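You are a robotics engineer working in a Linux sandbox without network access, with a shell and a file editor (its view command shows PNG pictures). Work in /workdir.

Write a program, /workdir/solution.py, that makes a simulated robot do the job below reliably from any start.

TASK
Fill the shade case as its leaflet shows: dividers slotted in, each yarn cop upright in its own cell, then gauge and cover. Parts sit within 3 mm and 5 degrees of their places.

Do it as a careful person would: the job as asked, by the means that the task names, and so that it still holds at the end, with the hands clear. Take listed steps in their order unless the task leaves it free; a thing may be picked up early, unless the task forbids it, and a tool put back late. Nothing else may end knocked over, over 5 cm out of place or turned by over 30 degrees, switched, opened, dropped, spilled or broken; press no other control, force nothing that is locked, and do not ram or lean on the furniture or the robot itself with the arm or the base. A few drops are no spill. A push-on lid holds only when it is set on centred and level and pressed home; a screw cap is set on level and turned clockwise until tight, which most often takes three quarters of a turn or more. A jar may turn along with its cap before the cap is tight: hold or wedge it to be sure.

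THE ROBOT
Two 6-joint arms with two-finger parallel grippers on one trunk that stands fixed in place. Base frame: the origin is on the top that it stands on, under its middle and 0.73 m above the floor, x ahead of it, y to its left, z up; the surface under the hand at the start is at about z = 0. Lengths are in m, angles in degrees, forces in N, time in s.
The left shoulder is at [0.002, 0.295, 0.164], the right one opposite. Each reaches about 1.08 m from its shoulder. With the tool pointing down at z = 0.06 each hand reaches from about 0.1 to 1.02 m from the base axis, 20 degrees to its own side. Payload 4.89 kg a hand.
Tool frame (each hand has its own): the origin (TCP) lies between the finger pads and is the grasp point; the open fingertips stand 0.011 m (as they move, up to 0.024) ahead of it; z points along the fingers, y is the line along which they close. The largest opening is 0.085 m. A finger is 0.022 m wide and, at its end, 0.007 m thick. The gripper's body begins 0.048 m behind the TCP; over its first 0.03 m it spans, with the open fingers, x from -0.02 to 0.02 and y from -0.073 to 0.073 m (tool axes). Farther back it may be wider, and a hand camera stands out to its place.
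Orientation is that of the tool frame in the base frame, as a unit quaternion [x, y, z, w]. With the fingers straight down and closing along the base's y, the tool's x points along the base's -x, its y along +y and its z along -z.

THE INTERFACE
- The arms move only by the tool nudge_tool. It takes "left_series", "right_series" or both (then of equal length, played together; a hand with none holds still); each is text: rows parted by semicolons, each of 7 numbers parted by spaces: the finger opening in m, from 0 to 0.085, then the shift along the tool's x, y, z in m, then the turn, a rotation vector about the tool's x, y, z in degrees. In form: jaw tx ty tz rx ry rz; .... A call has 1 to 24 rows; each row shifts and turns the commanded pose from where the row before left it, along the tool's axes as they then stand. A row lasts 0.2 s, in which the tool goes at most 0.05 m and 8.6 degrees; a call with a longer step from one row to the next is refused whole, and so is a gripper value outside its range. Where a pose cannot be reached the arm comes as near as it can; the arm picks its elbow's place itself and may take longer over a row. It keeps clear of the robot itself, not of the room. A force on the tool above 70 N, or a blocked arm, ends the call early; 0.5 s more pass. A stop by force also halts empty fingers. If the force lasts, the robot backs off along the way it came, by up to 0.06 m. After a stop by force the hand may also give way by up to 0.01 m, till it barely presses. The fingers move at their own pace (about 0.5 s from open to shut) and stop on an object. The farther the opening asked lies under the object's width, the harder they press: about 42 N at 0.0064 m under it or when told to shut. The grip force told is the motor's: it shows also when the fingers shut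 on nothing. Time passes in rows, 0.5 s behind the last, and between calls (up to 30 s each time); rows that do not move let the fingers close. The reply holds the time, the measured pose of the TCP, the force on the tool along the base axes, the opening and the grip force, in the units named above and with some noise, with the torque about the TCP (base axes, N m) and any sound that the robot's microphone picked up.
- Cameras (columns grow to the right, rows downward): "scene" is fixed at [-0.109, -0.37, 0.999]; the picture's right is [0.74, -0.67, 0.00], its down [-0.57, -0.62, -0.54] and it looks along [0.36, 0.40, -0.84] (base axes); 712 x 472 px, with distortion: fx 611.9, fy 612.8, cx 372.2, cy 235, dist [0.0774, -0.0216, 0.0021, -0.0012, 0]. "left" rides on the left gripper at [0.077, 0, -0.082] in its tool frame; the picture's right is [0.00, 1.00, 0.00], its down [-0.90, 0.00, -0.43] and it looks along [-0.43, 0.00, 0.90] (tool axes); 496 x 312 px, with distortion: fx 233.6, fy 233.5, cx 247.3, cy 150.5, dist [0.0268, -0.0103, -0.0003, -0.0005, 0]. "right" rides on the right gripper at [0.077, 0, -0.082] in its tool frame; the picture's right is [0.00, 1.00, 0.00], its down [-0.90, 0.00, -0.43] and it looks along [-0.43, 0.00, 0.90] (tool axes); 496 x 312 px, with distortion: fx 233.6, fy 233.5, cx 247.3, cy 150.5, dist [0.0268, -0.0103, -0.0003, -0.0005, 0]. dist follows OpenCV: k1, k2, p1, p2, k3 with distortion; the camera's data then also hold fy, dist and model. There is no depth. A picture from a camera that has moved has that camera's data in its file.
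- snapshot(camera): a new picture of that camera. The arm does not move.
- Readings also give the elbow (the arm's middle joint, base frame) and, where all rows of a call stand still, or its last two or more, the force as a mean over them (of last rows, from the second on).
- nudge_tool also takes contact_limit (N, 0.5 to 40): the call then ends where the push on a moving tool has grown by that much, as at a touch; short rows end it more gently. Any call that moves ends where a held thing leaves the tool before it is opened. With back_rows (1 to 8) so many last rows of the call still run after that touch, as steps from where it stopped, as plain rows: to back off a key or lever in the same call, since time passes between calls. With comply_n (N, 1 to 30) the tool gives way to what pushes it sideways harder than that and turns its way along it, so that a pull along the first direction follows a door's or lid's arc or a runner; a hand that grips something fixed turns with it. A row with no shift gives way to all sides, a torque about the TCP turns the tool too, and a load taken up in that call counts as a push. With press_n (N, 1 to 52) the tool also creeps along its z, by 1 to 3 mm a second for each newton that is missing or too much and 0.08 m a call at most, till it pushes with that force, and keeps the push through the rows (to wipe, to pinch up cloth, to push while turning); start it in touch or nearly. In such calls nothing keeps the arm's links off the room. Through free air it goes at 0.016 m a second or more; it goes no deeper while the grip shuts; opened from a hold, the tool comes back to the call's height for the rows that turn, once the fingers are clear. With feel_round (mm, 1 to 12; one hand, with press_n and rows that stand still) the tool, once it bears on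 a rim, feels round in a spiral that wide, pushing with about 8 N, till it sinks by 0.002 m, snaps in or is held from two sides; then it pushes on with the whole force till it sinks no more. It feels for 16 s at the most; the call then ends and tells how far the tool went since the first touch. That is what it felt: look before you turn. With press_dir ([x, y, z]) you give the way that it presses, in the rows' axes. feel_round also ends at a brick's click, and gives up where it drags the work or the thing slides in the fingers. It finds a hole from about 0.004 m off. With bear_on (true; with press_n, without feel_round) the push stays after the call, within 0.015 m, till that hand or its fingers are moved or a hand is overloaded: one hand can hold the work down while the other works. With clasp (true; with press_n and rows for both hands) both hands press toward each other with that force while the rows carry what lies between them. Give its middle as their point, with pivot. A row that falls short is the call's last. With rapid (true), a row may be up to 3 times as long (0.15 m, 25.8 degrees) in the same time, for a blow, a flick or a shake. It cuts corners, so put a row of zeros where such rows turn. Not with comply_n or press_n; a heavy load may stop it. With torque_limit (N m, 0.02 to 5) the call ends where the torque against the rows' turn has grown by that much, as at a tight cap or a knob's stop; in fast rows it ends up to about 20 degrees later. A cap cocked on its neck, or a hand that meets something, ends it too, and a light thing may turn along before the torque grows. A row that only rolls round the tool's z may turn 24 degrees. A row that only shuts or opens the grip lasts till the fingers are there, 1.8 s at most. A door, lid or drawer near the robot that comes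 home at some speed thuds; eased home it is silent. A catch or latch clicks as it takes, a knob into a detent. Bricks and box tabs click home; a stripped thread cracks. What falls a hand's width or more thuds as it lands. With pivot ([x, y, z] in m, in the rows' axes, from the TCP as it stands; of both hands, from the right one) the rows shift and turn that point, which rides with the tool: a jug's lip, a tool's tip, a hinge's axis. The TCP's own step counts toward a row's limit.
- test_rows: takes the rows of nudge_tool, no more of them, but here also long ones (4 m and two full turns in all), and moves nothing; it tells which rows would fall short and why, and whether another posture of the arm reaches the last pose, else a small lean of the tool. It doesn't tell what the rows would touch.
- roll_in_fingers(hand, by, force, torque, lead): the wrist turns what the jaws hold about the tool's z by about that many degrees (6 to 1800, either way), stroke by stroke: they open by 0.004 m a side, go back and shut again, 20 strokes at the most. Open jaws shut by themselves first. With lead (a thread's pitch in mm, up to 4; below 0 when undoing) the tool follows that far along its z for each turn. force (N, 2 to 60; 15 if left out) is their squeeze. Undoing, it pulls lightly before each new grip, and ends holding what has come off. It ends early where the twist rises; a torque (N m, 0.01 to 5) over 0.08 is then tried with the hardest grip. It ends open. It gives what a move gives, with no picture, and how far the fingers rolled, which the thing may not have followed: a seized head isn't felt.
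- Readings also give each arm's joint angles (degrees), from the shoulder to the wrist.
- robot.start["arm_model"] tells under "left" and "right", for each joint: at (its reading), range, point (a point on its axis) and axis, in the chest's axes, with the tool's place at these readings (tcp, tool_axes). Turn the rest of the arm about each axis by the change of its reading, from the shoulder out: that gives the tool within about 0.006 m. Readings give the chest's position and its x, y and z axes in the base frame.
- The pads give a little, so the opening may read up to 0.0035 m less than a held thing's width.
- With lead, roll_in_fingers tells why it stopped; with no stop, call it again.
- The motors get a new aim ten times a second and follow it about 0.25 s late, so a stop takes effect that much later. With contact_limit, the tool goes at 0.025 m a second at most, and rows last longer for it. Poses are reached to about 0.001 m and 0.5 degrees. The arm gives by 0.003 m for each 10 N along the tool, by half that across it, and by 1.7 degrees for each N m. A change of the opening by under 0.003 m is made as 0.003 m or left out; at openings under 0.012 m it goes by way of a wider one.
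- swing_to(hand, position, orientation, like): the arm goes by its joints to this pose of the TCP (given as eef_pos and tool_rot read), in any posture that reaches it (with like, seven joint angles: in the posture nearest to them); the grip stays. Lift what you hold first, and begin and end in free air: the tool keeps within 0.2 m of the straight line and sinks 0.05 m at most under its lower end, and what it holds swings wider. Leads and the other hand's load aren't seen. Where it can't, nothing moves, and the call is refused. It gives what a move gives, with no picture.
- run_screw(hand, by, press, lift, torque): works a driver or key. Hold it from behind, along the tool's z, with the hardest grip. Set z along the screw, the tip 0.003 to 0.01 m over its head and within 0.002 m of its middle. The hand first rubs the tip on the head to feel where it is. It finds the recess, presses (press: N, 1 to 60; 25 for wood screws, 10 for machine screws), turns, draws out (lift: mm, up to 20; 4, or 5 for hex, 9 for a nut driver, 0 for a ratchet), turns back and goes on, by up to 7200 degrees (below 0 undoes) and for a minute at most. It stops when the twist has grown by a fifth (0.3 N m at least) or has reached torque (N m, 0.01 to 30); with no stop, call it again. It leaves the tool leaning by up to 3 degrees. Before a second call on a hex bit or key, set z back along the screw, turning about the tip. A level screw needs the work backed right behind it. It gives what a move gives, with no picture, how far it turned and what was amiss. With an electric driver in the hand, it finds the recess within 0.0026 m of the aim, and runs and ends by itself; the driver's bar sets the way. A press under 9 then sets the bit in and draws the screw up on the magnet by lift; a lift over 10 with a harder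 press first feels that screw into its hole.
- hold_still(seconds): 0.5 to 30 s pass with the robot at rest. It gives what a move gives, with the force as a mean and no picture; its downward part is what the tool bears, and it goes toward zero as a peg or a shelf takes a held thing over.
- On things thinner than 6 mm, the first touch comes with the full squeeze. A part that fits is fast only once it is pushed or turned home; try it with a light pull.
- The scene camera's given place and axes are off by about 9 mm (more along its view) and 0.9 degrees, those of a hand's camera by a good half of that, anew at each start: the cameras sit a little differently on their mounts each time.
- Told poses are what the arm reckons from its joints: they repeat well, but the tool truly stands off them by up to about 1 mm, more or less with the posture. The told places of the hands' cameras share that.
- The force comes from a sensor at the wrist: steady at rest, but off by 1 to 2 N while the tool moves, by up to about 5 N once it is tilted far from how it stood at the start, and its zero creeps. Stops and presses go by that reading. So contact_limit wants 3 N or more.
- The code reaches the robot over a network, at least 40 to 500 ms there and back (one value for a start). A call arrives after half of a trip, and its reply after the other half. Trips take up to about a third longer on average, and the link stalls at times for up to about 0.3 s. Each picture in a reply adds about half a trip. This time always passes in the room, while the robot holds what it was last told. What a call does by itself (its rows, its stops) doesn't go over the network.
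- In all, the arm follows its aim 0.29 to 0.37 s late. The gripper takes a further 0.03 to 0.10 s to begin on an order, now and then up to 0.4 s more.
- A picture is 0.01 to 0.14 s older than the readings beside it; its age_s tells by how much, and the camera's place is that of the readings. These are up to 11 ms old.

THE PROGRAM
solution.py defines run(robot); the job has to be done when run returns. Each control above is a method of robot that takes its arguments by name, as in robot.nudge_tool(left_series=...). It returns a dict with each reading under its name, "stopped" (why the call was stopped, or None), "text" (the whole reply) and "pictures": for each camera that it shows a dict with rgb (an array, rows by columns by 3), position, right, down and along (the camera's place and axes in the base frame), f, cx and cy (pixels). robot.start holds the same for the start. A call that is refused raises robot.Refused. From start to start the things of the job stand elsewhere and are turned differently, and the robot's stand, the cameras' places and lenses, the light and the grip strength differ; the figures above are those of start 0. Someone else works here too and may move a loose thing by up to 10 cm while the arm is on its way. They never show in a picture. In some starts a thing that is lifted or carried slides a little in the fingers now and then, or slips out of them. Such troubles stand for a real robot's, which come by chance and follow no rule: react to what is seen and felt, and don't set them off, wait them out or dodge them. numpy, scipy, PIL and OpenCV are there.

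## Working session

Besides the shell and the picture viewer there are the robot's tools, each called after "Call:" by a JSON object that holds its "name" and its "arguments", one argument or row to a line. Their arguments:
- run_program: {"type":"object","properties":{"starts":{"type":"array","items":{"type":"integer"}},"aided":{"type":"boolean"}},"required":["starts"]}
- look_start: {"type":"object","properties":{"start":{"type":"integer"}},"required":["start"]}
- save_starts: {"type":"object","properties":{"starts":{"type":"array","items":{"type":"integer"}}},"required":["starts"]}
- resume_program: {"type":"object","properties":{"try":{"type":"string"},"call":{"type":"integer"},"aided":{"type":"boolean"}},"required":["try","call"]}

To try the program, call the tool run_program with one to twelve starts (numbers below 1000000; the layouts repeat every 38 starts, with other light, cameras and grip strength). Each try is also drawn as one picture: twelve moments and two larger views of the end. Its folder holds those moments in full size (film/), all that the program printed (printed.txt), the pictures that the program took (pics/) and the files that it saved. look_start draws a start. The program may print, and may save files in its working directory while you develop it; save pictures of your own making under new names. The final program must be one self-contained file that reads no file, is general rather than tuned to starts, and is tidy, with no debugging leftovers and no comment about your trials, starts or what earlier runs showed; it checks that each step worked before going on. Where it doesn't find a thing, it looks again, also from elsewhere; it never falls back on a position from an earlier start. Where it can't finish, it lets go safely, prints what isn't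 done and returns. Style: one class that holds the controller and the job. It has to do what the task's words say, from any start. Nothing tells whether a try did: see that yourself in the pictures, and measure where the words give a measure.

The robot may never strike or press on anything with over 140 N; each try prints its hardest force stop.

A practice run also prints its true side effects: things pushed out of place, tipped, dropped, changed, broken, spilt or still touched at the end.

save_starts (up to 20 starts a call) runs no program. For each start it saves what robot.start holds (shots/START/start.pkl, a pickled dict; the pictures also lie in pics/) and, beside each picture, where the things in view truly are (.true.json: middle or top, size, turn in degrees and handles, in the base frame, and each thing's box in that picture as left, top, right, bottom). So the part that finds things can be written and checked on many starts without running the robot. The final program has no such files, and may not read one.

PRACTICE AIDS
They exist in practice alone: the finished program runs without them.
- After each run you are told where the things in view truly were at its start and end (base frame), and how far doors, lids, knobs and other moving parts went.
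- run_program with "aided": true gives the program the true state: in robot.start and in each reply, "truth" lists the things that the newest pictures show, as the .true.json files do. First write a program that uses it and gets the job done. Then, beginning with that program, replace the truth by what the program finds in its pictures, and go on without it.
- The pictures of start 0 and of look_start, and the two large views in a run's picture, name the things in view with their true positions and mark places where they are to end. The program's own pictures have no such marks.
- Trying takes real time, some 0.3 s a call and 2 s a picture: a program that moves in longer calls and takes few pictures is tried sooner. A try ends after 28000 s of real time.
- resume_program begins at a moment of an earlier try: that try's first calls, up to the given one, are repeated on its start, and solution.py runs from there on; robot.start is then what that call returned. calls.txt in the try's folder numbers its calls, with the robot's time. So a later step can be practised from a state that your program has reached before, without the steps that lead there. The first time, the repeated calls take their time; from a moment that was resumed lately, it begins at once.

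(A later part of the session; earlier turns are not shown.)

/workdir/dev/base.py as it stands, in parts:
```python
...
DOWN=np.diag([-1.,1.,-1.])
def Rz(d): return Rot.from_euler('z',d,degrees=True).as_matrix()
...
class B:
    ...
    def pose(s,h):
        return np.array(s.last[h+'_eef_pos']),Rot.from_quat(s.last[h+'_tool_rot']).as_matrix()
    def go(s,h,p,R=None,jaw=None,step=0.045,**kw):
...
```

```bash
cd /workdir; cat $(ls -d runs/*|tail -1)/printed.txt
```

```text
left err [-0.4  0.5 -0.1] [ 0.    0.   -0.32] pics [] t 3.1 [30.3, -1.9, 0.0, 122.0, 120.2, 90.0, -60.0]
hold [-0.1  0.2 -0.3] [ 0.    0.   -0.24] [0.8, -0.3, 0.6] [0.05, 0.11, 0.01] 4.2
hold [-0.1  0.2 -0.3] [ 0.    0.   -0.24] [0.8, -0.6, 0.4] [0.08, 0.12, 0.01] 5.3
0 0 0 0 0 0 x1 {} [-0.1  0.2 -0.3] [ 0.    0.   -0.24] [0.8, -0.3, 0.3] [0.05, 0.12, 0.01] 6.3
0 0 0 0 0 0 x1 {} [-0.1  0.2 -0.3] [ 0.    0.   -0.24] [1.0, -0.5, 0.4] [0.08, 0.13, 0.01] 7.2
0 0 0 0 0 0 x1 {} [-0.1  0.2 -0.3] [ 0.    0.   -0.24] [1.0, -0.4, 0.3] [0.06, 0.14, 0.01] 8.1
0 0 0 0 0 0 x1 {} [-0.1  0.2 -0.3] [ 0.    0.   -0.24] [0.7, -0.3, 0.2] [0.04, 0.1, 0.0] 9.1
0 0.0002 0 0 0 0 x1 {} [-0.1  0.2 -0.3] [ 0.    0.   -0.24] [0.7, -0.4, 0.6] [0.05, 0.1, 0.01] 10.0
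0 0.0002 0 0 0 0 x1 {} [-0.1  0.2 -0.3] [ 0.    0.   -0.24] [0.7, -0.2, 0.5] [0.03, 0.1, 0.02] 10.9
0 0.0002 0 0 0 0 x1 {} [-0.1  0.2 -0.3] [ 0.    0.   -0.24] [0.7, -0.3, 0.5] [0.04, 0.09, 0.01] 11.9
0 0.0002 0 0 0 0 x1 {} [-0.1  0.2 -0.3] [ 0.    0.   -0.24] [0.8, -0.5, 0.5] [0.07, 0.11, 0.01] 12.8
0 0.0002 0 0 0 0 x1 {} [-0.1  1.6 -0.3] [ 0.    0.   -0.24] [0.0, 0.1, 0.3] [-0.02, 0.0, 0.01] 13.7
0 0.001 0 0 0 0 x1 {} [-0.1  1.5 -0.3] [ 0.    0.   -0.24] [0.6, 0.1, 0.2] [-0.03, 0.09, 0.0] 14.9
0 0.001 0 0 0 0 x1 {} [-0.3  3.  -0.2] [ 0.    0.   -0.24] [0.2, -0.4, -0.2] [0.04, 0.03, -0.01] 15.8
0 0.001 0 0 0 0 x1 {} [-0.9  3.7 -0.1] [ 0.    0.   -0.24] [0.7, -0.8, 0.1] [0.11, 0.1, 0.01] 16.7
0 0.001 0 0 0 0 x1 {} [-0.1  4.5 -0.1] [ 0.    0.   -0.24] [0.2, -0.8, 0.8] [0.1, 0.04, -0.01] 17.6
0 0 0 0 0 0.1 x1 {} [-0.1  4.5 -0.1] [ 0.    0.   -0.24] [0.2, -0.7, 0.8] [0.09, 0.03, -0.01] 18.6
0 0 0 0 0 0.1 x1 {} [-0.1  4.5 -0.1] [ 0.    0.   -0.24] [0.3, -0.7, 0.6] [0.09, 0.05, 0.0] 19.5
0 0 0 0 0 0.1 x1 {} [-0.1  4.5 -0.1] [ 0.    0.   -0.24] [0.3, -0.7, 0.7] [0.09, 0.05, -0.01] 20.4
0 0 0 0 0 0.1 x1 {} [-0.6  5.2  0. ] [0.   0.   0.32] [0.3, -0.8, 0.1] [0.11, 0.05, -0.02] 21.4
0 0 0.005 0 0 0 x1 {} [-0.8  5.1  4.3] [ 0.16 -0.    0.32] [0.2, -0.2, 0.2] [0.04, 0.02, 0.0] 22.3
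0 0 0.005 0 0 0 x1 {} [-0.9  5.2  9.6] [0.   0.   0.32] [0.5, 0.1, 1.0] [-0.03, 0.06, 0.02] 23.2
0 0 0.005 0 0 0 x1 {} [-0.8  5.2 14.7] [ 0.16 -0.    0.32] [0.1, -0.8, 0.5] [0.1, -0.01, 0.0] 24.1
0 0 0.005 0 0 0 x1 {} [-0.9  5.3 19.8] [0.   0.   0.32] [0.9, -0.4, 0.5] [0.06, 0.14, -0.01] 25.1
0 0 -0.002 0 0 0 x5 {} [-0.5  4.9  9.3] [0.   0.   0.32] [0.5, -0.2, 0.6] [0.04, 0.07, -0.02] 26.8
0 0 -0.002 0 0 0 x5 {} [-0.5  4.9 -0.9] [0.   0.   0.32] [0.1, -0.4, 0.5] [0.05, 0.01, -0.01] 28.5
0 0 -0.002 0 0 0 x5 {} [ -0.3   4.6 -10.4] [0.   0.   0.32] [0.8, 0.0, 0.2] [0.01, 0.11, -0.02] 30.3
0 0 0.002 0 0 0 x5 {'contact_limit': 5} [-0.4  4.9 -0.5] [0.   0.   0.32] [0.3, -0.3, 0.5] [0.04, 0.03, 0.0] 32.0
0 0 0.002 0 0 0 x5 {'contact_limit': 5} [-0.3  4.6  9. ] [0.   0.   0.32] [0.3, -0.4, 0.0] [0.06, 0.04, 0.01] 33.7
0 0 0.002 0 0 0 x5 {'contact_limit': 5} [-0.3  4.8 19.5] [0.   0.   0.32] [0.4, -0.3, 0.9] [0.03, 0.06, 0.0] 35.5
0 0 -0.02 0 0 0 x1 {} [-0.2  4.5 -0.8] [0.   0.   0.32] [0.2, 0.1, -0.3] [-0.02, 0.02, -0.03] 36.4
0 0 -0.02 0 0 0 x1 {} [ -0.8   5.2 -21.3] [0.   0.   0.32] [0.4, -0.9, 0.0] [0.12, 0.05, -0.02] 37.3
0 0 0.02 0 0 0 x1 {'contact_limit': 5} [-0.6  5.  -0.6] [0.   0.   0.32] [0.5, -0.4, 0.3] [0.07, 0.07, 0.01] 38.8
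0 0 0.02 0 0 0 x1 {'contact_limit': 5} [-0.5  4.5 19.6] [0.   0.   0.32] [0.4, -0.5, 0.9] [0.08, 0.06, 0.0] 40.4
hold [-0.4  4.5 19.5] [0.   0.   0.32] [0.4, -0.3, 0.8] [0.05, 0.06, 0.0] 41.5
hold [-0.4  4.5 19.5] [0.   0.   0.32] [0.7, -0.3, 0.8] [0.05, 0.11, 0.0] 42.6
0 0 0 0 0 0 x3 {} [-0.4  4.5 19.5] [0.   0.   0.32] [0.3, -0.2, 0.7] [0.03, 0.05, 0.0] 43.9
0 0 0 0 0 0 x3 {} [-0.4  4.5 19.5] [0.   0.   0.32] [1.1, -0.3, 1.1] [0.05, 0.16, 0.0] 45.3
0 0 0 0 0 0 x3 {} [-0.4  4.5 19.5] [0.   0.   0.32] [0.5, -0.4, 0.7] [0.06, 0.07, 0.0] 46.6
clock: 46.6
left_eef_pos: [0.3641, 0.0901, 0.1304]
left_tool_rot: [0.711, 0.703, 0.0, 0.0]
left_wrist_force: [0.5, -0.4, 0.7]
left_mean force: [0.58, -0.39, 0.88]
left_wrist_torque: [0.06, 0.07, 0.0]
left_width: 0.0853
left_finger_force: 0.1
left_joint angles: [30.0, 0.2, 0.0, 123.3, 123.5, 90.0, -60.6]
left_elbow: [0.058, 0.413, 0.5891]
right_eef_pos: [0.4411, -0.3469, 0.2633]
right_tool_rot: [0.0, 1.0, 0.0, 0.0]
right_wrist_force: [0.2, -0.1, -0.3]
right_mean force: [0.0, 0.01, 0.04]
right_wrist_torque: [0.02, 0.03, 0.0]
right_width: 0.0853
right_finger_force: 0.1
right_joint angles: [-9.4, -16.8, 0.0, 116.4, 99.7, 90.0, -9.3]
right_elbow: [-0.0601, -0.3929, 0.5712]
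left joints allow a turn about the tool's z of: [110.0, -230.0]
chest position: [0.0001, 0.0001, 0.1639]
chest axes: [[1.0, 0.0, 0.0], [0.0, 1.0, 0.0], [0.0, 0.0, 1.0]]
left err [-0.6  0.3 -0.5] [-0.23 -0.11  0.34] pics [] t 49.8 [-9.3, -29.5, 0.0, 133.1, 103.5, 89.8, -9.0]
[[0.225, 0.37, 0.15], [0.225, 0.37, 0.05]] {'stopped': None, 'text': "left hand would fall short: row 1, 2 (row 1: the arm would meet the robot's body; short by 0.033 m and 21.0 degrees; no clear posture reaches the last pose from here; it does with the tool turned by [0.0, 15.0, 0.0] degrees about the base axes)", 'left hand would fall short': "row 1, 2 (row 1: the arm would meet the robot's body; short by 0.033 m and 21.0 degrees; no clear posture reaches the last pose from here; it does with the tool turned by [0.0, 15.0, 0.0] degrees about the base axes)", 'pictures': {}} 0.6686668395996094
[[0.225, 0.37, 0.15], [0.225, 0.37, 0.05]] {'stopped': None, 'text': "left hand would fall short: row 1, 2 (row 1: the arm would meet the robot's body; short by 0.019 m and 12.0 degrees; no clear posture reaches the last pose from here; it does with the tool turned by [0.0, 15.0, 0.0] degrees about the base axes)", 'left hand would fall short': "row 1, 2 (row 1: the arm would meet the robot's body; short by 0.019 m and 12.0 degrees; no clear posture reaches the last pose from here; it does with the tool turned by [0.0, 15.0, 0.0] degrees about the base axes)", 'pictures': {}} 0.3049321174621582
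[[0.275, 0.37, 0.15], [0.275, 0.37, 0.05]] {'stopped': None, 'text': "left hand would fall short: row 2 (row 2: the arm would meet the robot's body; short by 0.006 m and 0.0 degrees; no clear posture reaches the last pose from here; it does with the tool turned by [-11.0, 11.0, 0.0] degrees about the base axes)", 'left hand would fall short': "row 2 (row 2: the arm would meet the robot's body; short by 0.006 m and 0.0 degrees; no clear posture reaches the last pose from here; it does with the tool turned by [-11.0, 11.0, 0.0] degrees about the base axes)", 'pictures': {}} 0.26513147354125977
[[0.176, 0.27, 0.15], [0.176, 0.27, 0.05]] {'stopped': None, 'text': "left hand would fall short: row 1, 2 (row 1: the arm would meet the robot's body; short by 0.037 m and 18.0 degrees; no clear posture reaches the last pose from here; it does with the tool turned by [11.0, 11.0, 0.0] degrees about the base axes)", 'left hand would fall short': "row 1, 2 (row 1: the arm would meet the robot's body; short by 0.037 m and 18.0 degrees; no clear posture reaches the last pose from here; it does with the tool turned by [11.0, 11.0, 0.0] degrees about the base axes)", 'pictures': {}} 0.2821354866027832
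[[0.176, 0.27, 0.15], [0.176, 0.27, 0.05]] {'stopped': None, 'text': "left hand would fall short: row 1, 2 (row 1: the arm would meet the robot's body; short by 0.038 m and 18.0 degrees; no clear posture reaches the last pose from here; it does with the tool turned by [11.0, 11.0, 0.0] degrees about the base axes)", 'left hand would fall short': "row 1, 2 (row 1: the arm would meet the robot's body; short by 0.038 m and 18.0 degrees; no clear posture reaches the last pose from here; it does with the tool turned by [11.0, 11.0, 0.0] degrees about the base axes)", 'pictures': {}} 0.4061119556427002
[[0.3, 0.0, 0.15], [0.12, -0.1, 0.15], [0.12, -0.1, 0.05]] {'stopped': None, 'text': 'every row is in reach', 'every row is in reach': '', 'pictures': {}} 0.21414566040039062
[[0.3, -0.1, 0.15], [0.12, 0.0, 0.15], [0.12, 0.0, 0.04]] {'stopped': None, 'text': 'every row is in reach', 'every row is in reach': '', 'pictures': {}} 0.21213579177856445
[[0.3, -0.1, 0.15], [0.12, 0.0, 0.15], [0.12, 0.0, 0.04]] {'stopped': None, 'text': 'every row is in reach', 'every row is in reach': '', 'pictures': {}} 0.20202326774597168
[[0.3, -0.3, 0.15], [0.173, -0.395, 0.15], [0.173, -0.395, 0.06]] {'stopped': None, 'text': "right hand would fall short: row 2, 3 (row 2: the arm would meet the robot's body; short by 0.067 m and 0.0 degrees; no clear posture reaches the last pose from here)", 'right hand would fall short': "row 2, 3 (row 2: the arm would meet the robot's body; short by 0.067 m and 0.0 degrees; no clear posture reaches the last pose from here)", 'pictures': {}} 0.2955493927001953
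```

```bash
cd /workdir; cat dev/base.py > solution.py; cat >> solution.py <<'E'
def run(robot):
    b=B(robot)
    h='left'
    b.go(h,[0.36,0.09,0.15],Rz(-90)@DOWN)
    b.last=robot.hold_still(seconds=0.5)
    p0,R0=b.pose(h)
    cmd=np.zeros(6); log=[]
    def n(v,k=1,**kw):
        v=np.array(v,float); cmd[:]+=v*k
        b.last=robot.nudge_tool(left_series=';'.join(['0.085 '+' '.join('%.6f'%a for a in np.r_[v[:3]/1000,v[3:]])]*k),**kw)
        p,R=b.pose(h); m=np.r_[R0.T@(p-p0)*1000,np.degrees(Rot.from_matrix(R0.T@R).as_rotvec())]
        print(np.round(cmd,2),'err',np.round(m-cmd,2),b.last['left_joint angles'],kw)
    np.set_printoptions(suppress=True,linewidth=200)
    for i in range(20): n([0,0.25,0,0,0,0])
    for i in range(10): n([0,-0.25,0,0,0,0])
    for i in range(14): n([0.25,0,0,0,0,0])
    for i in range(20): n([0,0,0,0,0,0.12])
    for i in range(10): n([0,0,0,0,0,-0.12])
    for i in range(14): n([0,0,0.5,0,0,0])
    for i in range(4): n([0,0,-10,0,0,0]); n([0,0,10,0,0,0])
    for i in range(4): n([0,0,0,0,0,3]); n([0,0,0,0,0,-3])
    for i in range(3): n([0,0,0,0,0,3]); n([0,0,0,0,0,-3]); n([0,0,0,0,0,0.05])
    for i in range(6): n([0,0.25,0,0,0,0],comply_n=10)
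E
```

```text
(no output)
```

Call:
{"name": "run_program", "arguments": {
  "starts": [0],
  "aided": true
}}

```text
start 0: the program ran to its end; ended at 115 s after 121 calls; force stops 0; side effects: none; picture: runs/007_start0/film.png
truly, at the start (base frame, m): long divider middle [0.225, 0.37, 0.026], turned -90.0 degrees; long divider middle [0.275, 0.37, 0.026], turned -90.0 degrees; short divider middle [0.42, -0.07, 0.026], turned 0.0 degrees; short divider middle [0.42, -0.11, 0.026], turned 0.0 degrees; short divider middle [0.42, -0.15, 0.026], turned 0.0 degrees; red yarn cop middle [0.402, -0.405, 0.018], turned -1.0 degrees; pink yarn cop middle [0.202, -0.013, 0.044], turned 88.0 degrees; orange yarn cop middle [0.491, -0.263, 0.044], turned -149.0 degrees; yellow yarn cop middle [0.434, -0.221, 0.044], turned -90.0 degrees; green yarn cop middle [0.28, -0.339, 0.044], turned 48.0 degrees; teal yarn cop middle [0.375, -0.276, 0.044], turned -100.0 degrees; blue yarn cop middle [0.296, -0.084, 0.044], turned 159.0 degrees; purple yarn cop middle [0.229, -0.272, 0.044], turned 177.0 degrees; white yarn cop middle [0.524, 0.003, 0.044], turned 31.0 degrees; grey yarn cop middle [0.298, -0.157, 0.044], turned -118.0 degrees; brown yarn cop middle [0.498, -0.203, 0.044], turned -12.0 degrees
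truly, at the end (base frame, m): long divider middle [0.225, 0.37, 0.026], turned -90.0 degrees; long divider middle [0.275, 0.37, 0.026], turned -90.0 degrees; short divider middle [0.42, -0.07, 0.026], turned 0.0 degrees; short divider middle [0.42, -0.11, 0.026], turned 0.0 degrees; short divider middle [0.42, -0.15, 0.026], turned 0.0 degrees; red yarn cop middle [0.402, -0.405, 0.018], turned -1.0 degrees; pink yarn cop middle [0.202, -0.013, 0.044], turned 88.0 degrees; orange yarn cop middle [0.491, -0.263, 0.044], turned -149.0 degrees; yellow yarn cop middle [0.434, -0.221, 0.044], turned -90.0 degrees; green yarn cop middle [0.28, -0.339, 0.044], turned 48.0 degrees; teal yarn cop middle [0.375, -0.276, 0.044], turned -100.0 degrees; blue yarn cop middle [0.296, -0.084, 0.044], turned 159.0 degrees; purple yarn cop middle [0.229, -0.272, 0.044], turned 177.0 degrees; white yarn cop middle [0.524, 0.003, 0.044], turned 31.0 degrees; grey yarn cop middle [0.298, -0.157, 0.044], turned -118.0 degrees; brown yarn cop middle [0.498, -0.203, 0.044], turned -12.0 degrees
 0.0, 122.7, 121.1, 90.0, -64.3] {}
[3.5 2.5 7.  0.  0.  1.2] err [-1.4  -1.1  -0.2   0.16 -0.    0.18] [29.8, -1.4, 0.0, 122.7, 121.2, 90.0, -61.6] {}
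[3.5 2.5 7.  0.  0.  4.2] err [-1.4  -1.1  -0.2   0.16 -0.    0.18] [29.9, -1.4, 0.0, 122.7, 121.1, 90.0, -64.5] {}
[3.5 2.5 7.  0.  0.  1.2] err [-1.4  -1.1  -0.2   0.16 -0.    0.18] [29.8, -1.4, 0.0, 122.7, 121.2, 90.0, -61.6] {}
[3.5 2.5 7.  0.  0.  4.2] err [-1.4  -1.1  -0.1   0.16 -0.   -0.07] [29.9, -1.4, 0.0, 122.7, 121.2, 90.0, -64.3] {}
[3.5 2.5 7.  0.  0.  1.2] err [-1.4  -1.1   0.    0.16 -0.    0.18] [29.8, -1.4, 0.0, 122.7, 121.2, 90.0, -61.7] {}
[3.5 2.5 7.  0.  0.  4.2] err [-1.4  -1.1   0.    0.16 -0.    0.02] [29.9, -1.4, 0.0, 122.7, 121.2, 90.0, -64.4] {}
[3.5 2.5 7.  0.  0.  1.2] err [-1.4  -1.1   0.    0.16 -0.    0.18] [29.8, -1.4, 0.0, 122.7, 121.2, 90.0, -61.6] {}
[3.5  2.5  7.   0.   0.   1.25] err [-1.4  -1.1   0.    0.16 -0.    0.13] [29.8, -1.4, 0.0, 122.7, 121.2, 90.0, -61.7] {}
[3.5  2.5  7.   0.   0.   4.25] err [-1.4  -1.1   0.1   0.16 -0.   -0.03] [29.9, -1.4, 0.0, 122.7, 121.2, 90.0, -64.4] {}
[3.5  2.5  7.   0.   0.   1.25] err [-1.4  -1.1   0.1   0.16 -0.    0.13] [29.8, -1.4, 0.0, 122.7, 121.2, 90.0, -61.6] {}
[3.5 2.5 7.  0.  0.  1.3] err [-1.4  -1.1   0.1   0.16 -0.    0.08] [29.8, -1.4, 0.0, 122.7, 121.2, 90.0, -61.6] {}
[3.5 2.5 7.  0.  0.  4.3] err [-1.3  -1.    0.2   0.16 -0.   -0.08] [29.9, -1.4, 0.0, 122.7, 121.2, 90.0, -64.5] {}
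[3.5 2.5 7.  0.  0.  1.3] err [-1.3  -1.    0.2   0.16 -0.    0.08] [29.8, -1.4, 0.0, 122.7, 121.2, 90.0, -61.6] {}
[3.5  2.5  7.   0.   0.   1.35] err [-1.3  -1.    0.2   0.16 -0.    0.03] [29.8, -1.4, 0.0, 122.7, 121.2, 90.0, -61.7] {}
[3.5  2.75 7.   0.   0.   1.35] err [-1.3  -1.25  0.2   0.16 -0.    0.03] [29.8, -1.4, 0.0, 122.7, 121.2, 90.0, -61.7] {'comply_n': 10}
[3.5  3.   7.   0.   0.   1.35] err [-0.6  -0.8   0.3   0.16 -0.    0.03] [29.7, -1.4, 0.0, 122.7, 121.2, 90.0, -61.8] {'comply_n': 10}
[3.5  3.25 7.   0.   0.   1.35] err [-0.6  -1.05  0.3   0.16 -0.    0.03] [29.7, -1.4, 0.0, 122.7, 121.2, 90.0, -61.8] {'comply_n': 10}
[3.5  3.5  7.   0.   0.   1.35] err [-1.4  -0.5   0.3   0.16 -0.    0.03] [29.7, -1.3, 0.0, 122.6, 121.2, 90.0, -61.8] {'comply_n': 10}
[3.5  3.75 7.   0.   0.   1.35] err [-1.5  -0.75  0.3   0.16 -0.    0.03] [29.7, -1.3, 0.0, 122.6, 121.2, 90.0, -61.8] {'comply_n': 10}
[3.5  4.   7.   0.   0.   1.35] err [-1.5  -1.    0.3   0.16 -0.    0.03] [29.7, -1.3, 0.0, 122.6, 121.2, 90.0, -61.8] {'comply_n': 10}
```

```bash
cd /workdir; cat $(ls -d runs/*|tail -1)/printed.txt | sed 's/  */ /g'
```

```text
left err [-0.4 0.5 -0.1] [ 0. 0. -0.32] pics [] t 3.1 [30.3, -1.9, 0.0, 122.0, 120.2, 90.0, -60.0]
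[0. 0.25 0. 0. 0. 0. ] err [ 0. -0.25 0. 0. 0. 0. ] [30.2, -1.9, 0.0, 122.0, 120.0, 90.0, -59.9] {}
[0. 0.5 0. 0. 0. 0. ] err [ 0. -0.5 0. 0. 0. 0. ] [30.2, -1.9, 0.0, 122.0, 120.0, 90.0, -59.9] {}
[0. 0.75 0. 0. 0. 0. ] err [ 0. -0.75 0. 0. 0. 0. ] [30.2, -1.9, 0.0, 122.0, 120.0, 90.0, -59.9] {}
[0. 1. 0. 0. 0. 0.] err [ 0. -1. 0. 0. 0. 0.] [30.2, -1.9, 0.0, 122.0, 120.0, 90.0, -59.9] {}
[0. 1.25 0. 0. 0. 0. ] err [-0.3 0.25 0.2 0. 0. 0. ] [30.1, -1.7, 0.0, 121.8, 120.0, 90.0, -60.0] {}
[0. 1.5 0. 0. 0. 0. ] err [-0.3 -0.1 0.2 0. 0. 0. ] [30.1, -1.8, 0.0, 121.8, 120.0, 90.0, -60.0] {}
[0. 1.75 0. 0. 0. 0. ] err [-0.3 -0.35 0.2 0. 0. 0. ] [30.1, -1.7, 0.0, 121.8, 120.0, 90.0, -60.0] {}
[0. 2. 0. 0. 0. 0.] err [-0.3 -0.6 0.2 0. 0. 0. ] [30.1, -1.7, 0.0, 121.8, 120.0, 90.0, -60.0] {}
[0. 2.25 0. 0. 0. 0. ] err [-0.3 -0.85 0.2 0. 0. 0. ] [30.1, -1.7, 0.0, 121.8, 120.0, 90.0, -60.0] {}
[0. 2.5 0. 0. 0. 0. ] err [-0.3 -1.1 0.2 0. 0. 0. ] [30.1, -1.7, 0.0, 121.8, 120.0, 90.0, -60.0] {}
[0. 2.75 0. 0. 0. 0. ] err [-0.3 -1.35 0.2 0. 0. 0. ] [30.1, -1.7, 0.0, 121.8, 120.0, 90.0, -60.0] {}
[0. 3. 0. 0. 0. 0.] err [-0.7 -1. 0. 0. 0. 0. ] [30.2, -1.6, 0.0, 121.7, 120.0, 90.0, -60.0] {}
[0. 3.25 0. 0. 0. 0. ] err [-0.7 -1.35 0. 0. 0. 0. ] [30.2, -1.6, 0.0, 121.7, 120.1, 90.0, -60.0] {}
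[0. 3.5 0. 0. 0. 0. ] err [-0.2 -0.7 0.1 0. 0. 0. ] [30.0, -1.6, 0.0, 121.7, 120.1, 90.0, -60.1] {}
[0. 3.75 0. 0. 0. 0. ] err [-0.2 -0.95 0.1 0. 0. 0. ] [30.0, -1.6, 0.0, 121.7, 120.1, 90.0, -60.1] {}
[0. 4. 0. 0. 0. 0.] err [-0.2 -1.2 0.1 0. 0. 0. ] [30.0, -1.6, 0.0, 121.7, 120.1, 90.0, -60.1] {}
[0. 4.25 0. 0. 0. 0. ] err [-0.2 -1.45 0.1 0. 0. 0. ] [30.0, -1.6, 0.0, 121.7, 120.1, 90.0, -60.1] {}
[0. 4.5 0. 0. 0. 0. ] err [-0.2 -1.7 0.1 0. 0. 0. ] [30.0, -1.6, 0.0, 121.7, 120.1, 90.0, -60.1] {}
[0. 4.75 0. 0. 0. 0. ] err [-0.8 -1.35 0. 0. 0. 0. ] [30.1, -1.5, 0.0, 121.6, 120.1, 90.0, -60.1] {}
[0. 5. 0. 0. 0. 0.] err [-0.8 -1.6 0. 0. 0. 0. ] [30.1, -1.5, 0.0, 121.6, 120.1, 90.0, -60.1] {}
[0. 4.75 0. 0. 0. 0. ] err [-0.8 -1.35 0. 0. 0. 0. ] [30.1, -1.5, 0.0, 121.6, 120.1, 90.0, -60.1] {}
[0. 4.5 0. 0. 0. 0. ] err [-0.8 -1.1 0. 0. 0. 0. ] [30.1, -1.5, 0.0, 121.6, 120.1, 90.0, -60.1] {}
[0. 4.25 0. 0. 0. 0. ] err [-0.8 -0.85 0. 0. 0. 0. ] [30.1, -1.5, 0.0, 121.6, 120.1, 90.0, -60.1] {}
[0. 4. 0. 0. 0. 0.] err [ 0.1 -1.1 0.2 0. 0. 0. ] [30.0, -1.6, 0.0, 121.7, 120.1, 90.0, -60.1] {}
[0. 3.75 0. 0. 0. 0. ] err [ 0.1 -0.85 0.2 0. 0. 0. ] [30.0, -1.6, 0.0, 121.7, 120.1, 90.0, -60.1] {}
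[0. 3.5 0. 0. 0. 0. ] err [ 0.1 -0.6 0.2 0. 0. 0. ] [30.0, -1.6, 0.0, 121.7, 120.1, 90.0, -60.1] {}
[0. 3.25 0. 0. 0. 0. ] err [ 0.1 -0.35 0.2 0. 0. 0. ] [30.0, -1.6, 0.0, 121.7, 120.1, 90.0, -60.1] {}
[0. 3. 0. 0. 0. 0.] err [ 0.1 -0.1 0.2 0. 0. 0. ] [30.0, -1.6, 0.0, 121.7, 120.1, 90.0, -60.1] {}
[0. 2.75 0. 0. 0. 0. ] err [-0.6 -0.55 0.1 0. 0. 0. ] [30.2, -1.6, 0.0, 121.7, 120.1, 90.0, -60.0] {}
[0. 2.5 0. 0. 0. 0. ] err [-0.6 -0.3 0.1 0. 0. 0. ] [30.2, -1.6, 0.0, 121.7, 120.1, 90.0, -60.0] {}
[0.25 2.5 0. 0. 0. 0. ] err [-0.35 -1.2 0.1 0. 0. 0. ] [30.1, -1.7, 0.0, 121.9, 120.1, 90.0, -60.0] {}
[0.5 2.5 0. 0. 0. 0. ] err [-0.6 -1.2 0.2 0. 0. 0. ] [30.1, -1.7, 0.0, 121.9, 120.1, 90.0, -60.0] {}
[0.75 2.5 0. 0. 0. 0. ] err [-0.95 -1.2 0.1 0. 0. 0. ] [30.1, -1.7, 0.0, 121.9, 120.1, 90.0, -60.0] {}
[1. 2.5 0. 0. 0. 0. ] err [-0.3 -0.3 0.3 0. 0. 0. ] [30.0, -1.7, 0.0, 121.9, 120.1, 90.0, -60.1] {}
[1.25 2.5 0. 0. 0. 0. ] err [-0.55 -0.3 0.3 0. 0. 0. ] [30.0, -1.7, 0.0, 121.9, 120.1, 90.0, -60.1] {}
[1.5 2.5 0. 0. 0. 0. ] err [-0.8 -0.3 0.3 0. 0. 0. ] [30.0, -1.7, 0.0, 121.9, 120.1, 90.0, -60.1] {}
[1.75 2.5 0. 0. 0. 0. ] err [-1.05 -0.3 0.3 0. 0. 0. ] [30.0, -1.7, 0.0, 121.9, 120.1, 90.0, -60.1] {}
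[2. 2.5 0. 0. 0. 0. ] err [-0.7 -1.1 0.3 0. 0. 0. ] [30.0, -1.9, 0.0, 122.0, 120.1, 90.0, -60.1] {}
[2.25 2.5 0. 0. 0. 0. ] err [-0.95 -1.1 0.3 0. 0. 0. ] [30.0, -1.9, 0.0, 122.0, 120.1, 90.0, -60.1] {}
[2.5 2.5 0. 0. 0. 0. ] err [-1.2 -1.1 0.3 0. 0. 0. ] [30.0, -1.9, 0.0, 122.0, 120.1, 90.0, -60.1] {}
[2.75 2.5 0. 0. 0. 0. ] err [-0.95 -0.3 0.4 0. 0. 0. ] [29.8, -1.9, 0.0, 122.0, 120.1, 90.0, -60.3] {}
[3. 2.5 0. 0. 0. 0. ] err [-1.2 -0.4 0.4 0. 0. 0. ] [29.8, -1.9, 0.0, 122.0, 120.1, 90.0, -60.3] {}
[3.25 2.5 0. 0. 0. 0. ] err [-1.45 -0.4 0.4 0. 0. 0. ] [29.8, -1.9, 0.0, 122.0, 120.1, 90.0, -60.3] {}
[3.5 2.5 0. 0. 0. 0. ] err [-1.7 -0.3 0.4 0. 0. 0. ] [29.8, -1.9, 0.0, 122.0, 120.1, 90.0, -60.3] {}
[3.5 2.5 0. 0. 0. 0.12] err [-1.7 -0.3 0.4 0. 0. -0.12] [29.8, -1.9, 0.0, 122.0, 120.1, 90.0, -60.3] {}
[3.5 2.5 0. 0. 0. 0.24] err [-1.7 -0.3 0.4 0. 0. -0.24] [29.8, -1.9, 0.0, 122.0, 120.1, 90.0, -60.3] {}
[3.5 2.5 0. 0. 0. 0.36] err [-0.9 -1.1 -0.8 0. 0. 0.21] [29.8, -2.1, 0.0, 122.1, 119.9, 90.0, -60.8] {}
[3.5 2.5 0. 0. 0. 0.48] err [-0.9 -1.1 -0.7 0. 0. 0.09] [29.8, -2.1, 0.0, 122.1, 119.9, 90.0, -60.8] {}
[3.5 2.5 0. 0. 0. 0.6] err [-0.9 -1.1 -0.7 0. 0. -0.03] [29.8, -2.1, 0.0, 122.1, 119.9, 90.0, -60.8] {}
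[3.5 2.5 0. 0. 0. 0.72] err [-0.9 -1.1 -0.7 0. 0. -0.15] [29.8, -2.1, 0.0, 122.1, 119.9, 90.0, -60.8] {}
[3.5 2.5 0. 0. 0. 0.84] err [-1.4 -0.3 -0.6 0.08 0.08 0.21] [29.8, -1.9, 0.0, 121.9, 119.9, 90.0, -61.3] {}
[3.5 2.5 0. 0. 0. 0.96] err [-1.4 -0.4 -0.7 0. 0. 0.09] [29.8, -2.0, 0.0, 121.9, 119.9, 90.0, -61.3] {}
[3.5 2.5 0. 0. 0. 1.08] err [-1.4 -0.4 -0.6 0. 0. -0.03] [29.8, -2.0, 0.0, 121.9, 119.9, 90.0, -61.3] {}
[3.5 2.5 0. 0. 0. 1.2] err [-1.4 -0.4 -0.7 0. 0. -0.15] [29.8, -2.0, 0.0, 121.9, 119.9, 90.0, -61.3] {}
[3.5 2.5 0. 0. 0. 1.32] err [-1.4 -0.4 -0.6 0. 0. -0.27] [29.8, -2.0, 0.0, 121.9, 119.9, 90.0, -61.3] {}
[3.5 2.5 0. 0. 0. 1.44] err [-0.9 -1. -0.5 0. 0. 0.1] [29.8, -2.1, 0.0, 122.1, 119.9, 90.0, -61.8] {}
[3.5 2.5 0. 0. 0. 1.56] err [-0.9 -1. -0.4 0. 0. -0.02] [29.8, -2.1, 0.0, 122.1, 119.9, 90.0, -61.8] {}
[3.5 2.5 0. 0. 0. 1.68] err [-0.9 -1. -0.4 0. 0. -0.14] [29.8, -2.1, 0.0, 122.1, 119.9, 90.0, -61.8] {}
[3.5 2.5 0. 0. 0. 1.8] err [-0.9 -1. -0.4 0. 0. -0.26] [29.8, -2.1, 0.0, 122.1, 119.9, 90.0, -61.8] {}
[3.5 2.5 0. 0. 0. 1.92] err [-0.9 -1. -0.4 0. 0. 0.11] [29.8, -2.1, 0.0, 122.1, 119.9, 90.0, -62.3] {}
[3.5 2.5 0. 0. 0. 2.04] err [-0.9 -1. -0.4 0. 0. -0.01] [29.8, -2.1, 0.0, 122.1, 119.9, 90.0, -62.3] {}
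[3.5 2.5 0. 0. 0. 2.16] err [-0.9 -1. -0.4 0. 0. -0.13] [29.8, -2.1, 0.0, 122.1, 119.9, 90.0, -62.3] {}
[3.5 2.5 0. 0. 0. 2.28] err [-0.9 -1. -0.4 0. 0. -0.25] [29.8, -2.1, 0.0, 122.1, 119.9, 90.0, -62.3] {}
[3.5 2.5 0. 0. 0. 2.4] err [-1. -1. -0.4 0. 0. 0.11] [29.8, -2.1, 0.0, 122.1, 119.9, 90.0, -62.8] {}
[3.5 2.5 0. 0. 0. 2.28] err [-0.9 -1. -0.4 0. 0. 0.23] [29.8, -2.1, 0.0, 122.1, 119.9, 90.0, -62.8] {}
[3.5 2.5 0. 0. 0. 2.16] err [-1. -1. -0.3 0. 0. -0.13] [29.8, -2.1, 0.0, 122.1, 119.9, 90.0, -62.3] {}
[3.5 2.5 0. 0. 0. 2.04] err [-0.9 -1. -0.3 0. 0. -0.01] [29.8, -2.1, 0.0, 122.1, 119.9, 90.0, -62.3] {}
[3.5 2.5 0. 0. 0. 1.92] err [-1. -1. -0.3 0. 0. 0.11] [29.8, -2.1, 0.0, 122.1, 119.9, 90.0, -62.3] {}
[3.5 2.5 0. 0. 0. 1.8] err [-0.9 -1. -0.3 0. 0. 0.23] [29.8, -2.1, 0.0, 122.1, 119.9, 90.0, -62.3] {}
[3.5 2.5 0. 0. 0. 1.68] err [-0.9 -1. -0.3 0. 0. -0.14] [29.8, -2.1, 0.0, 122.1, 120.0, 90.0, -61.8] {}
[3.5 2.5 0. 0. 0. 1.56] err [-0.9 -1. -0.3 0. 0. -0.02] [29.8, -2.1, 0.0, 122.1, 120.0, 90.0, -61.8] {}
[3.5 2.5 0. 0. 0. 1.44] err [-0.9 -1. -0.3 0. 0. 0.1] [29.8, -2.1, 0.0, 122.1, 120.0, 90.0, -61.8] {}
[3.5 2.5 0. 0. 0. 1.32] err [-0.9 -1. -0.3 0. 0. 0.22] [29.8, -2.1, 0.0, 122.1, 120.0, 90.0, -61.8] {}
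[3.5 2.5 0. 0. 0. 1.2] err [-0.9 -1. -0.3 0. 0. 0.34] [29.8, -2.1, 0.0, 122.1, 120.0, 90.0, -61.8] {}
[3.5 2.5 0.5 0. 0. 1.2] err [-0.7 -1.4 0.2 0.16 -0. 0.34] [29.8, -2.0, 0.0, 122.2, 120.1, 90.0, -61.8] {}
[3.5 2.5 1. 0. 0. 1.2] err [-0.7 -1.4 -0.3 0. 0. 0.34] [29.8, -2.0, 0.0, 122.2, 120.1, 90.0, -61.8] {}
[3.5 2.5 1.5 0. 0. 1.2] err [-0.8 -1.3 0.5 0.16 -0. 0.34] [29.8, -1.9, 0.0, 122.3, 120.3, 90.0, -61.8] {}
[3.5 2.5 2. 0. 0. 1.2] err [-0.8 -1.3 -0.1 0. 0. 0.34] [29.8, -1.9, 0.0, 122.3, 120.3, 90.0, -61.8] {}
[3.5 2.5 2.5 0. 0. 1.2] err [-0.8 -1.3 -0.6 0. 0. 0.34] [29.8, -1.9, 0.0, 122.3, 120.3, 90.0, -61.8] {}
[3.5 2.5 3. 0. 0. 1.2] err [-1.6 -0.5 -0.2 0. 0. 0.34] [29.8, -1.7, 0.0, 122.2, 120.5, 90.0, -61.8] {}
[3.5 2.5 3.5 0. 0. 1.2] err [-1.6 -0.5 -0.8 0. 0. 0.34] [29.8, -1.7, 0.0, 122.2, 120.5, 90.0, -61.8] {}
[3.5 2.5 4. 0. 0. 1.2] err [-1.4 -0.5 -0.4 0.16 -0. 0.34] [29.8, -1.6, 0.0, 122.3, 120.7, 90.0, -61.8] {}
[3.5 2.5 4.5 0. 0. 1.2] err [-1.4 -0.5 -0.9 0. 0. 0.34] [29.8, -1.6, 0.0, 122.3, 120.7, 90.0, -61.8] {}
[3.5 2.5 5. 0. 0. 1.2] err [-1.5 -0.5 -0.1 0. 0. 0.34] [29.8, -1.5, 0.0, 122.4, 120.9, 90.0, -61.8] {}
[3.5 2.5 5.5 0. 0. 1.2] err [-1.5 -0.5 -0.7 0. 0. 0.34] [29.8, -1.5, 0.0, 122.4, 120.9, 90.0, -61.8] {}
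[3.5 2.5 6. 0. 0. 1.2] err [-1.5 -0.4 0. 0. 0. 0.34] [29.8, -1.4, 0.0, 122.5, 121.0, 90.0, -61.8] {}
[3.5 2.5 6.5 0. 0. 1.2] err [-1.5 -0.4 -0.5 0. 0. 0.34] [29.8, -1.4, 0.0, 122.5, 121.0, 90.0, -61.8] {}
[3.5 2.5 7. 0. 0. 1.2] err [-1.4 -0.4 0. 0. 0. 0.34] [29.8, -1.4, 0.0, 122.6, 121.2, 90.0, -61.8] {}
[ 3.5 2.5 -3. 0. 0. 1.2] err [-1.2 -0.8 -0.6 0. 0. 0.34] [29.8, -2.3, 0.0, 121.7, 119.4, 90.0, -61.8] {}
[3.5 2.5 7. 0. 0. 1.2] err [-1.5 -0.9 0.2 0.16 -0. 0.34] [29.8, -1.3, 0.0, 122.7, 121.2, 90.0, -61.8] {}
[ 3.5 2.5 -3. 0. 0. 1.2] err [-1.4 -0.9 -0.1 0. 0. 0.34] [29.8, -2.2, 0.0, 121.8, 119.5, 90.0, -61.8] {}
[3.5 2.5 7. 0. 0. 1.2] err [-1.3 -0.4 -0.2 0.16 -0. 0.34] [29.8, -1.4, 0.0, 122.6, 121.1, 90.0, -61.8] {}
[ 3.5 2.5 -3. 0. 0. 1.2] err [-1.2 -0.9 0.1 0. 0. 0.34] [29.8, -2.2, 0.0, 121.8, 119.5, 90.0, -61.8] {}
[3.5 2.5 7. 0. 0. 1.2] err [-1.4 -0.8 -0.4 0.16 -0. 0.34] [29.8, -1.4, 0.0, 122.6, 121.2, 90.0, -61.8] {}
[ 3.5 2.5 -3. 0. 0. 1.2] err [-1.1 -1. 0.1 0. 0. 0.34] [29.8, -2.2, 0.0, 121.8, 119.6, 90.0, -61.8] {}
[3.5 2.5 7. 0. 0. 1.2] err [-1.4 -1.1 -0.4 0.16 -0. 0.34] [29.8, -1.4, 0.0, 122.6, 121.1, 90.0, -61.8] {}
[3.5 2.5 7. 0. 0. 4.2] err [-1.4 -1.1 -0.4 0.16 -0. -0.15] [29.9, -1.4, 0.0, 122.7, 121.1, 90.0, -64.3] {}
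[3.5 2.5 7. 0. 0. 1.2] err [-1.4 -1.1 -0.3 0. 0. 0.02] [29.8, -1.4, 0.0, 122.7, 121.2, 90.0, -61.5] {}
[3.5 2.5 7. 0. 0. 4.2] err [-1.4 -1.1 -0.3 0.16 -0. -0.15] [29.9, -1.4, 0.0, 122.7, 121.1, 90.0, -64.3] {}
[3.5 2.5 7. 0. 0. 1.2] err [-1.4 -1.1 -0.2 0.16 -0. 0.18] [29.8, -1.4, 0.0, 122.7, 121.2, 90.0, -61.6] {}
[3.5 2.5 7. 0. 0. 4.2] err [-1.4 -1.1 -0.2 0.16 -0. 0.18] [29.9, -1.4, 0.0, 122.7, 121.1, 90.0, -64.5] {}
[3.5 2.5 7. 0. 0. 1.2] err [-1.4 -1.1 -0.2 0.16 -0. 0.18] [29.8, -1.4, 0.0, 122.7, 121.2, 90.0, -61.6] {}
[3.5 2.5 7. 0. 0. 4.2] err [-1.4 -1.1 -0.1 0.16 -0. -0.07] [29.9, -1.4, 0.0, 122.7, 121.2, 90.0, -64.3] {}
[3.5 2.5 7. 0. 0. 1.2] err [-1.4 -1.1 0. 0.16 -0. 0.18] [29.8, -1.4, 0.0, 122.7, 121.2, 90.0, -61.7] {}
[3.5 2.5 7. 0. 0. 4.2] err [-1.4 -1.1 0. 0.16 -0. 0.02] [29.9, -1.4, 0.0, 122.7, 121.2, 90.0, -64.4] {}
[3.5 2.5 7. 0. 0. 1.2] err [-1.4 -1.1 0. 0.16 -0. 0.18] [29.8, -1.4, 0.0, 122.7, 121.2, 90.0, -61.6] {}
[3.5 2.5 7. 0. 0. 1.25] err [-1.4 -1.1 0. 0.16 -0. 0.13] [29.8, -1.4, 0.0, 122.7, 121.2, 90.0, -61.7] {}
[3.5 2.5 7. 0. 0. 4.25] err [-1.4 -1.1 0.1 0.16 -0. -0.03] [29.9, -1.4, 0.0, 122.7, 121.2, 90.0, -64.4] {}
[3.5 2.5 7. 0. 0. 1.25] err [-1.4 -1.1 0.1 0.16 -0. 0.13] [29.8, -1.4, 0.0, 122.7, 121.2, 90.0, -61.6] {}
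[3.5 2.5 7. 0. 0. 1.3] err [-1.4 -1.1 0.1 0.16 -0. 0.08] [29.8, -1.4, 0.0, 122.7, 121.2, 90.0, -61.6] {}
[3.5 2.5 7. 0. 0. 4.3] err [-1.3 -1. 0.2 0.16 -0. -0.08] [29.9, -1.4, 0.0, 122.7, 121.2, 90.0, -64.5] {}
[3.5 2.5 7. 0. 0. 1.3] err [-1.3 -1. 0.2 0.16 -0. 0.08] [29.8, -1.4, 0.0, 122.7, 121.2, 90.0, -61.6] {}
[3.5 2.5 7. 0. 0. 1.35] err [-1.3 -1. 0.2 0.16 -0. 0.03] [29.8, -1.4, 0.0, 122.7, 121.2, 90.0, -61.7] {}
[3.5 2.75 7. 0. 0. 1.35] err [-1.3 -1.25 0.2 0.16 -0. 0.03] [29.8, -1.4, 0.0, 122.7, 121.2, 90.0, -61.7] {'comply_n': 10}
[3.5 3. 7. 0. 0. 1.35] err [-0.6 -0.8 0.3 0.16 -0. 0.03] [29.7, -1.4, 0.0, 122.7, 121.2, 90.0, -61.8] {'comply_n': 10}
[3.5 3.25 7. 0. 0. 1.35] err [-0.6 -1.05 0.3 0.16 -0. 0.03] [29.7, -1.4, 0.0, 122.7, 121.2, 90.0, -61.8] {'comply_n': 10}
[3.5 3.5 7. 0. 0. 1.35] err [-1.4 -0.5 0.3 0.16 -0. 0.03] [29.7, -1.3, 0.0, 122.6, 121.2, 90.0, -61.8] {'comply_n': 10}
[3.5 3.75 7. 0. 0. 1.35] err [-1.5 -0.75 0.3 0.16 -0. 0.03] [29.7, -1.3, 0.0, 122.6, 121.2, 90.0, -61.8] {'comply_n': 10}
[3.5 4. 7. 0. 0. 1.35] err [-1.5 -1. 0.3 0.16 -0. 0.03] [29.7, -1.3, 0.0, 122.6, 121.2, 90.0, -61.8] {'comply_n': 10}
```

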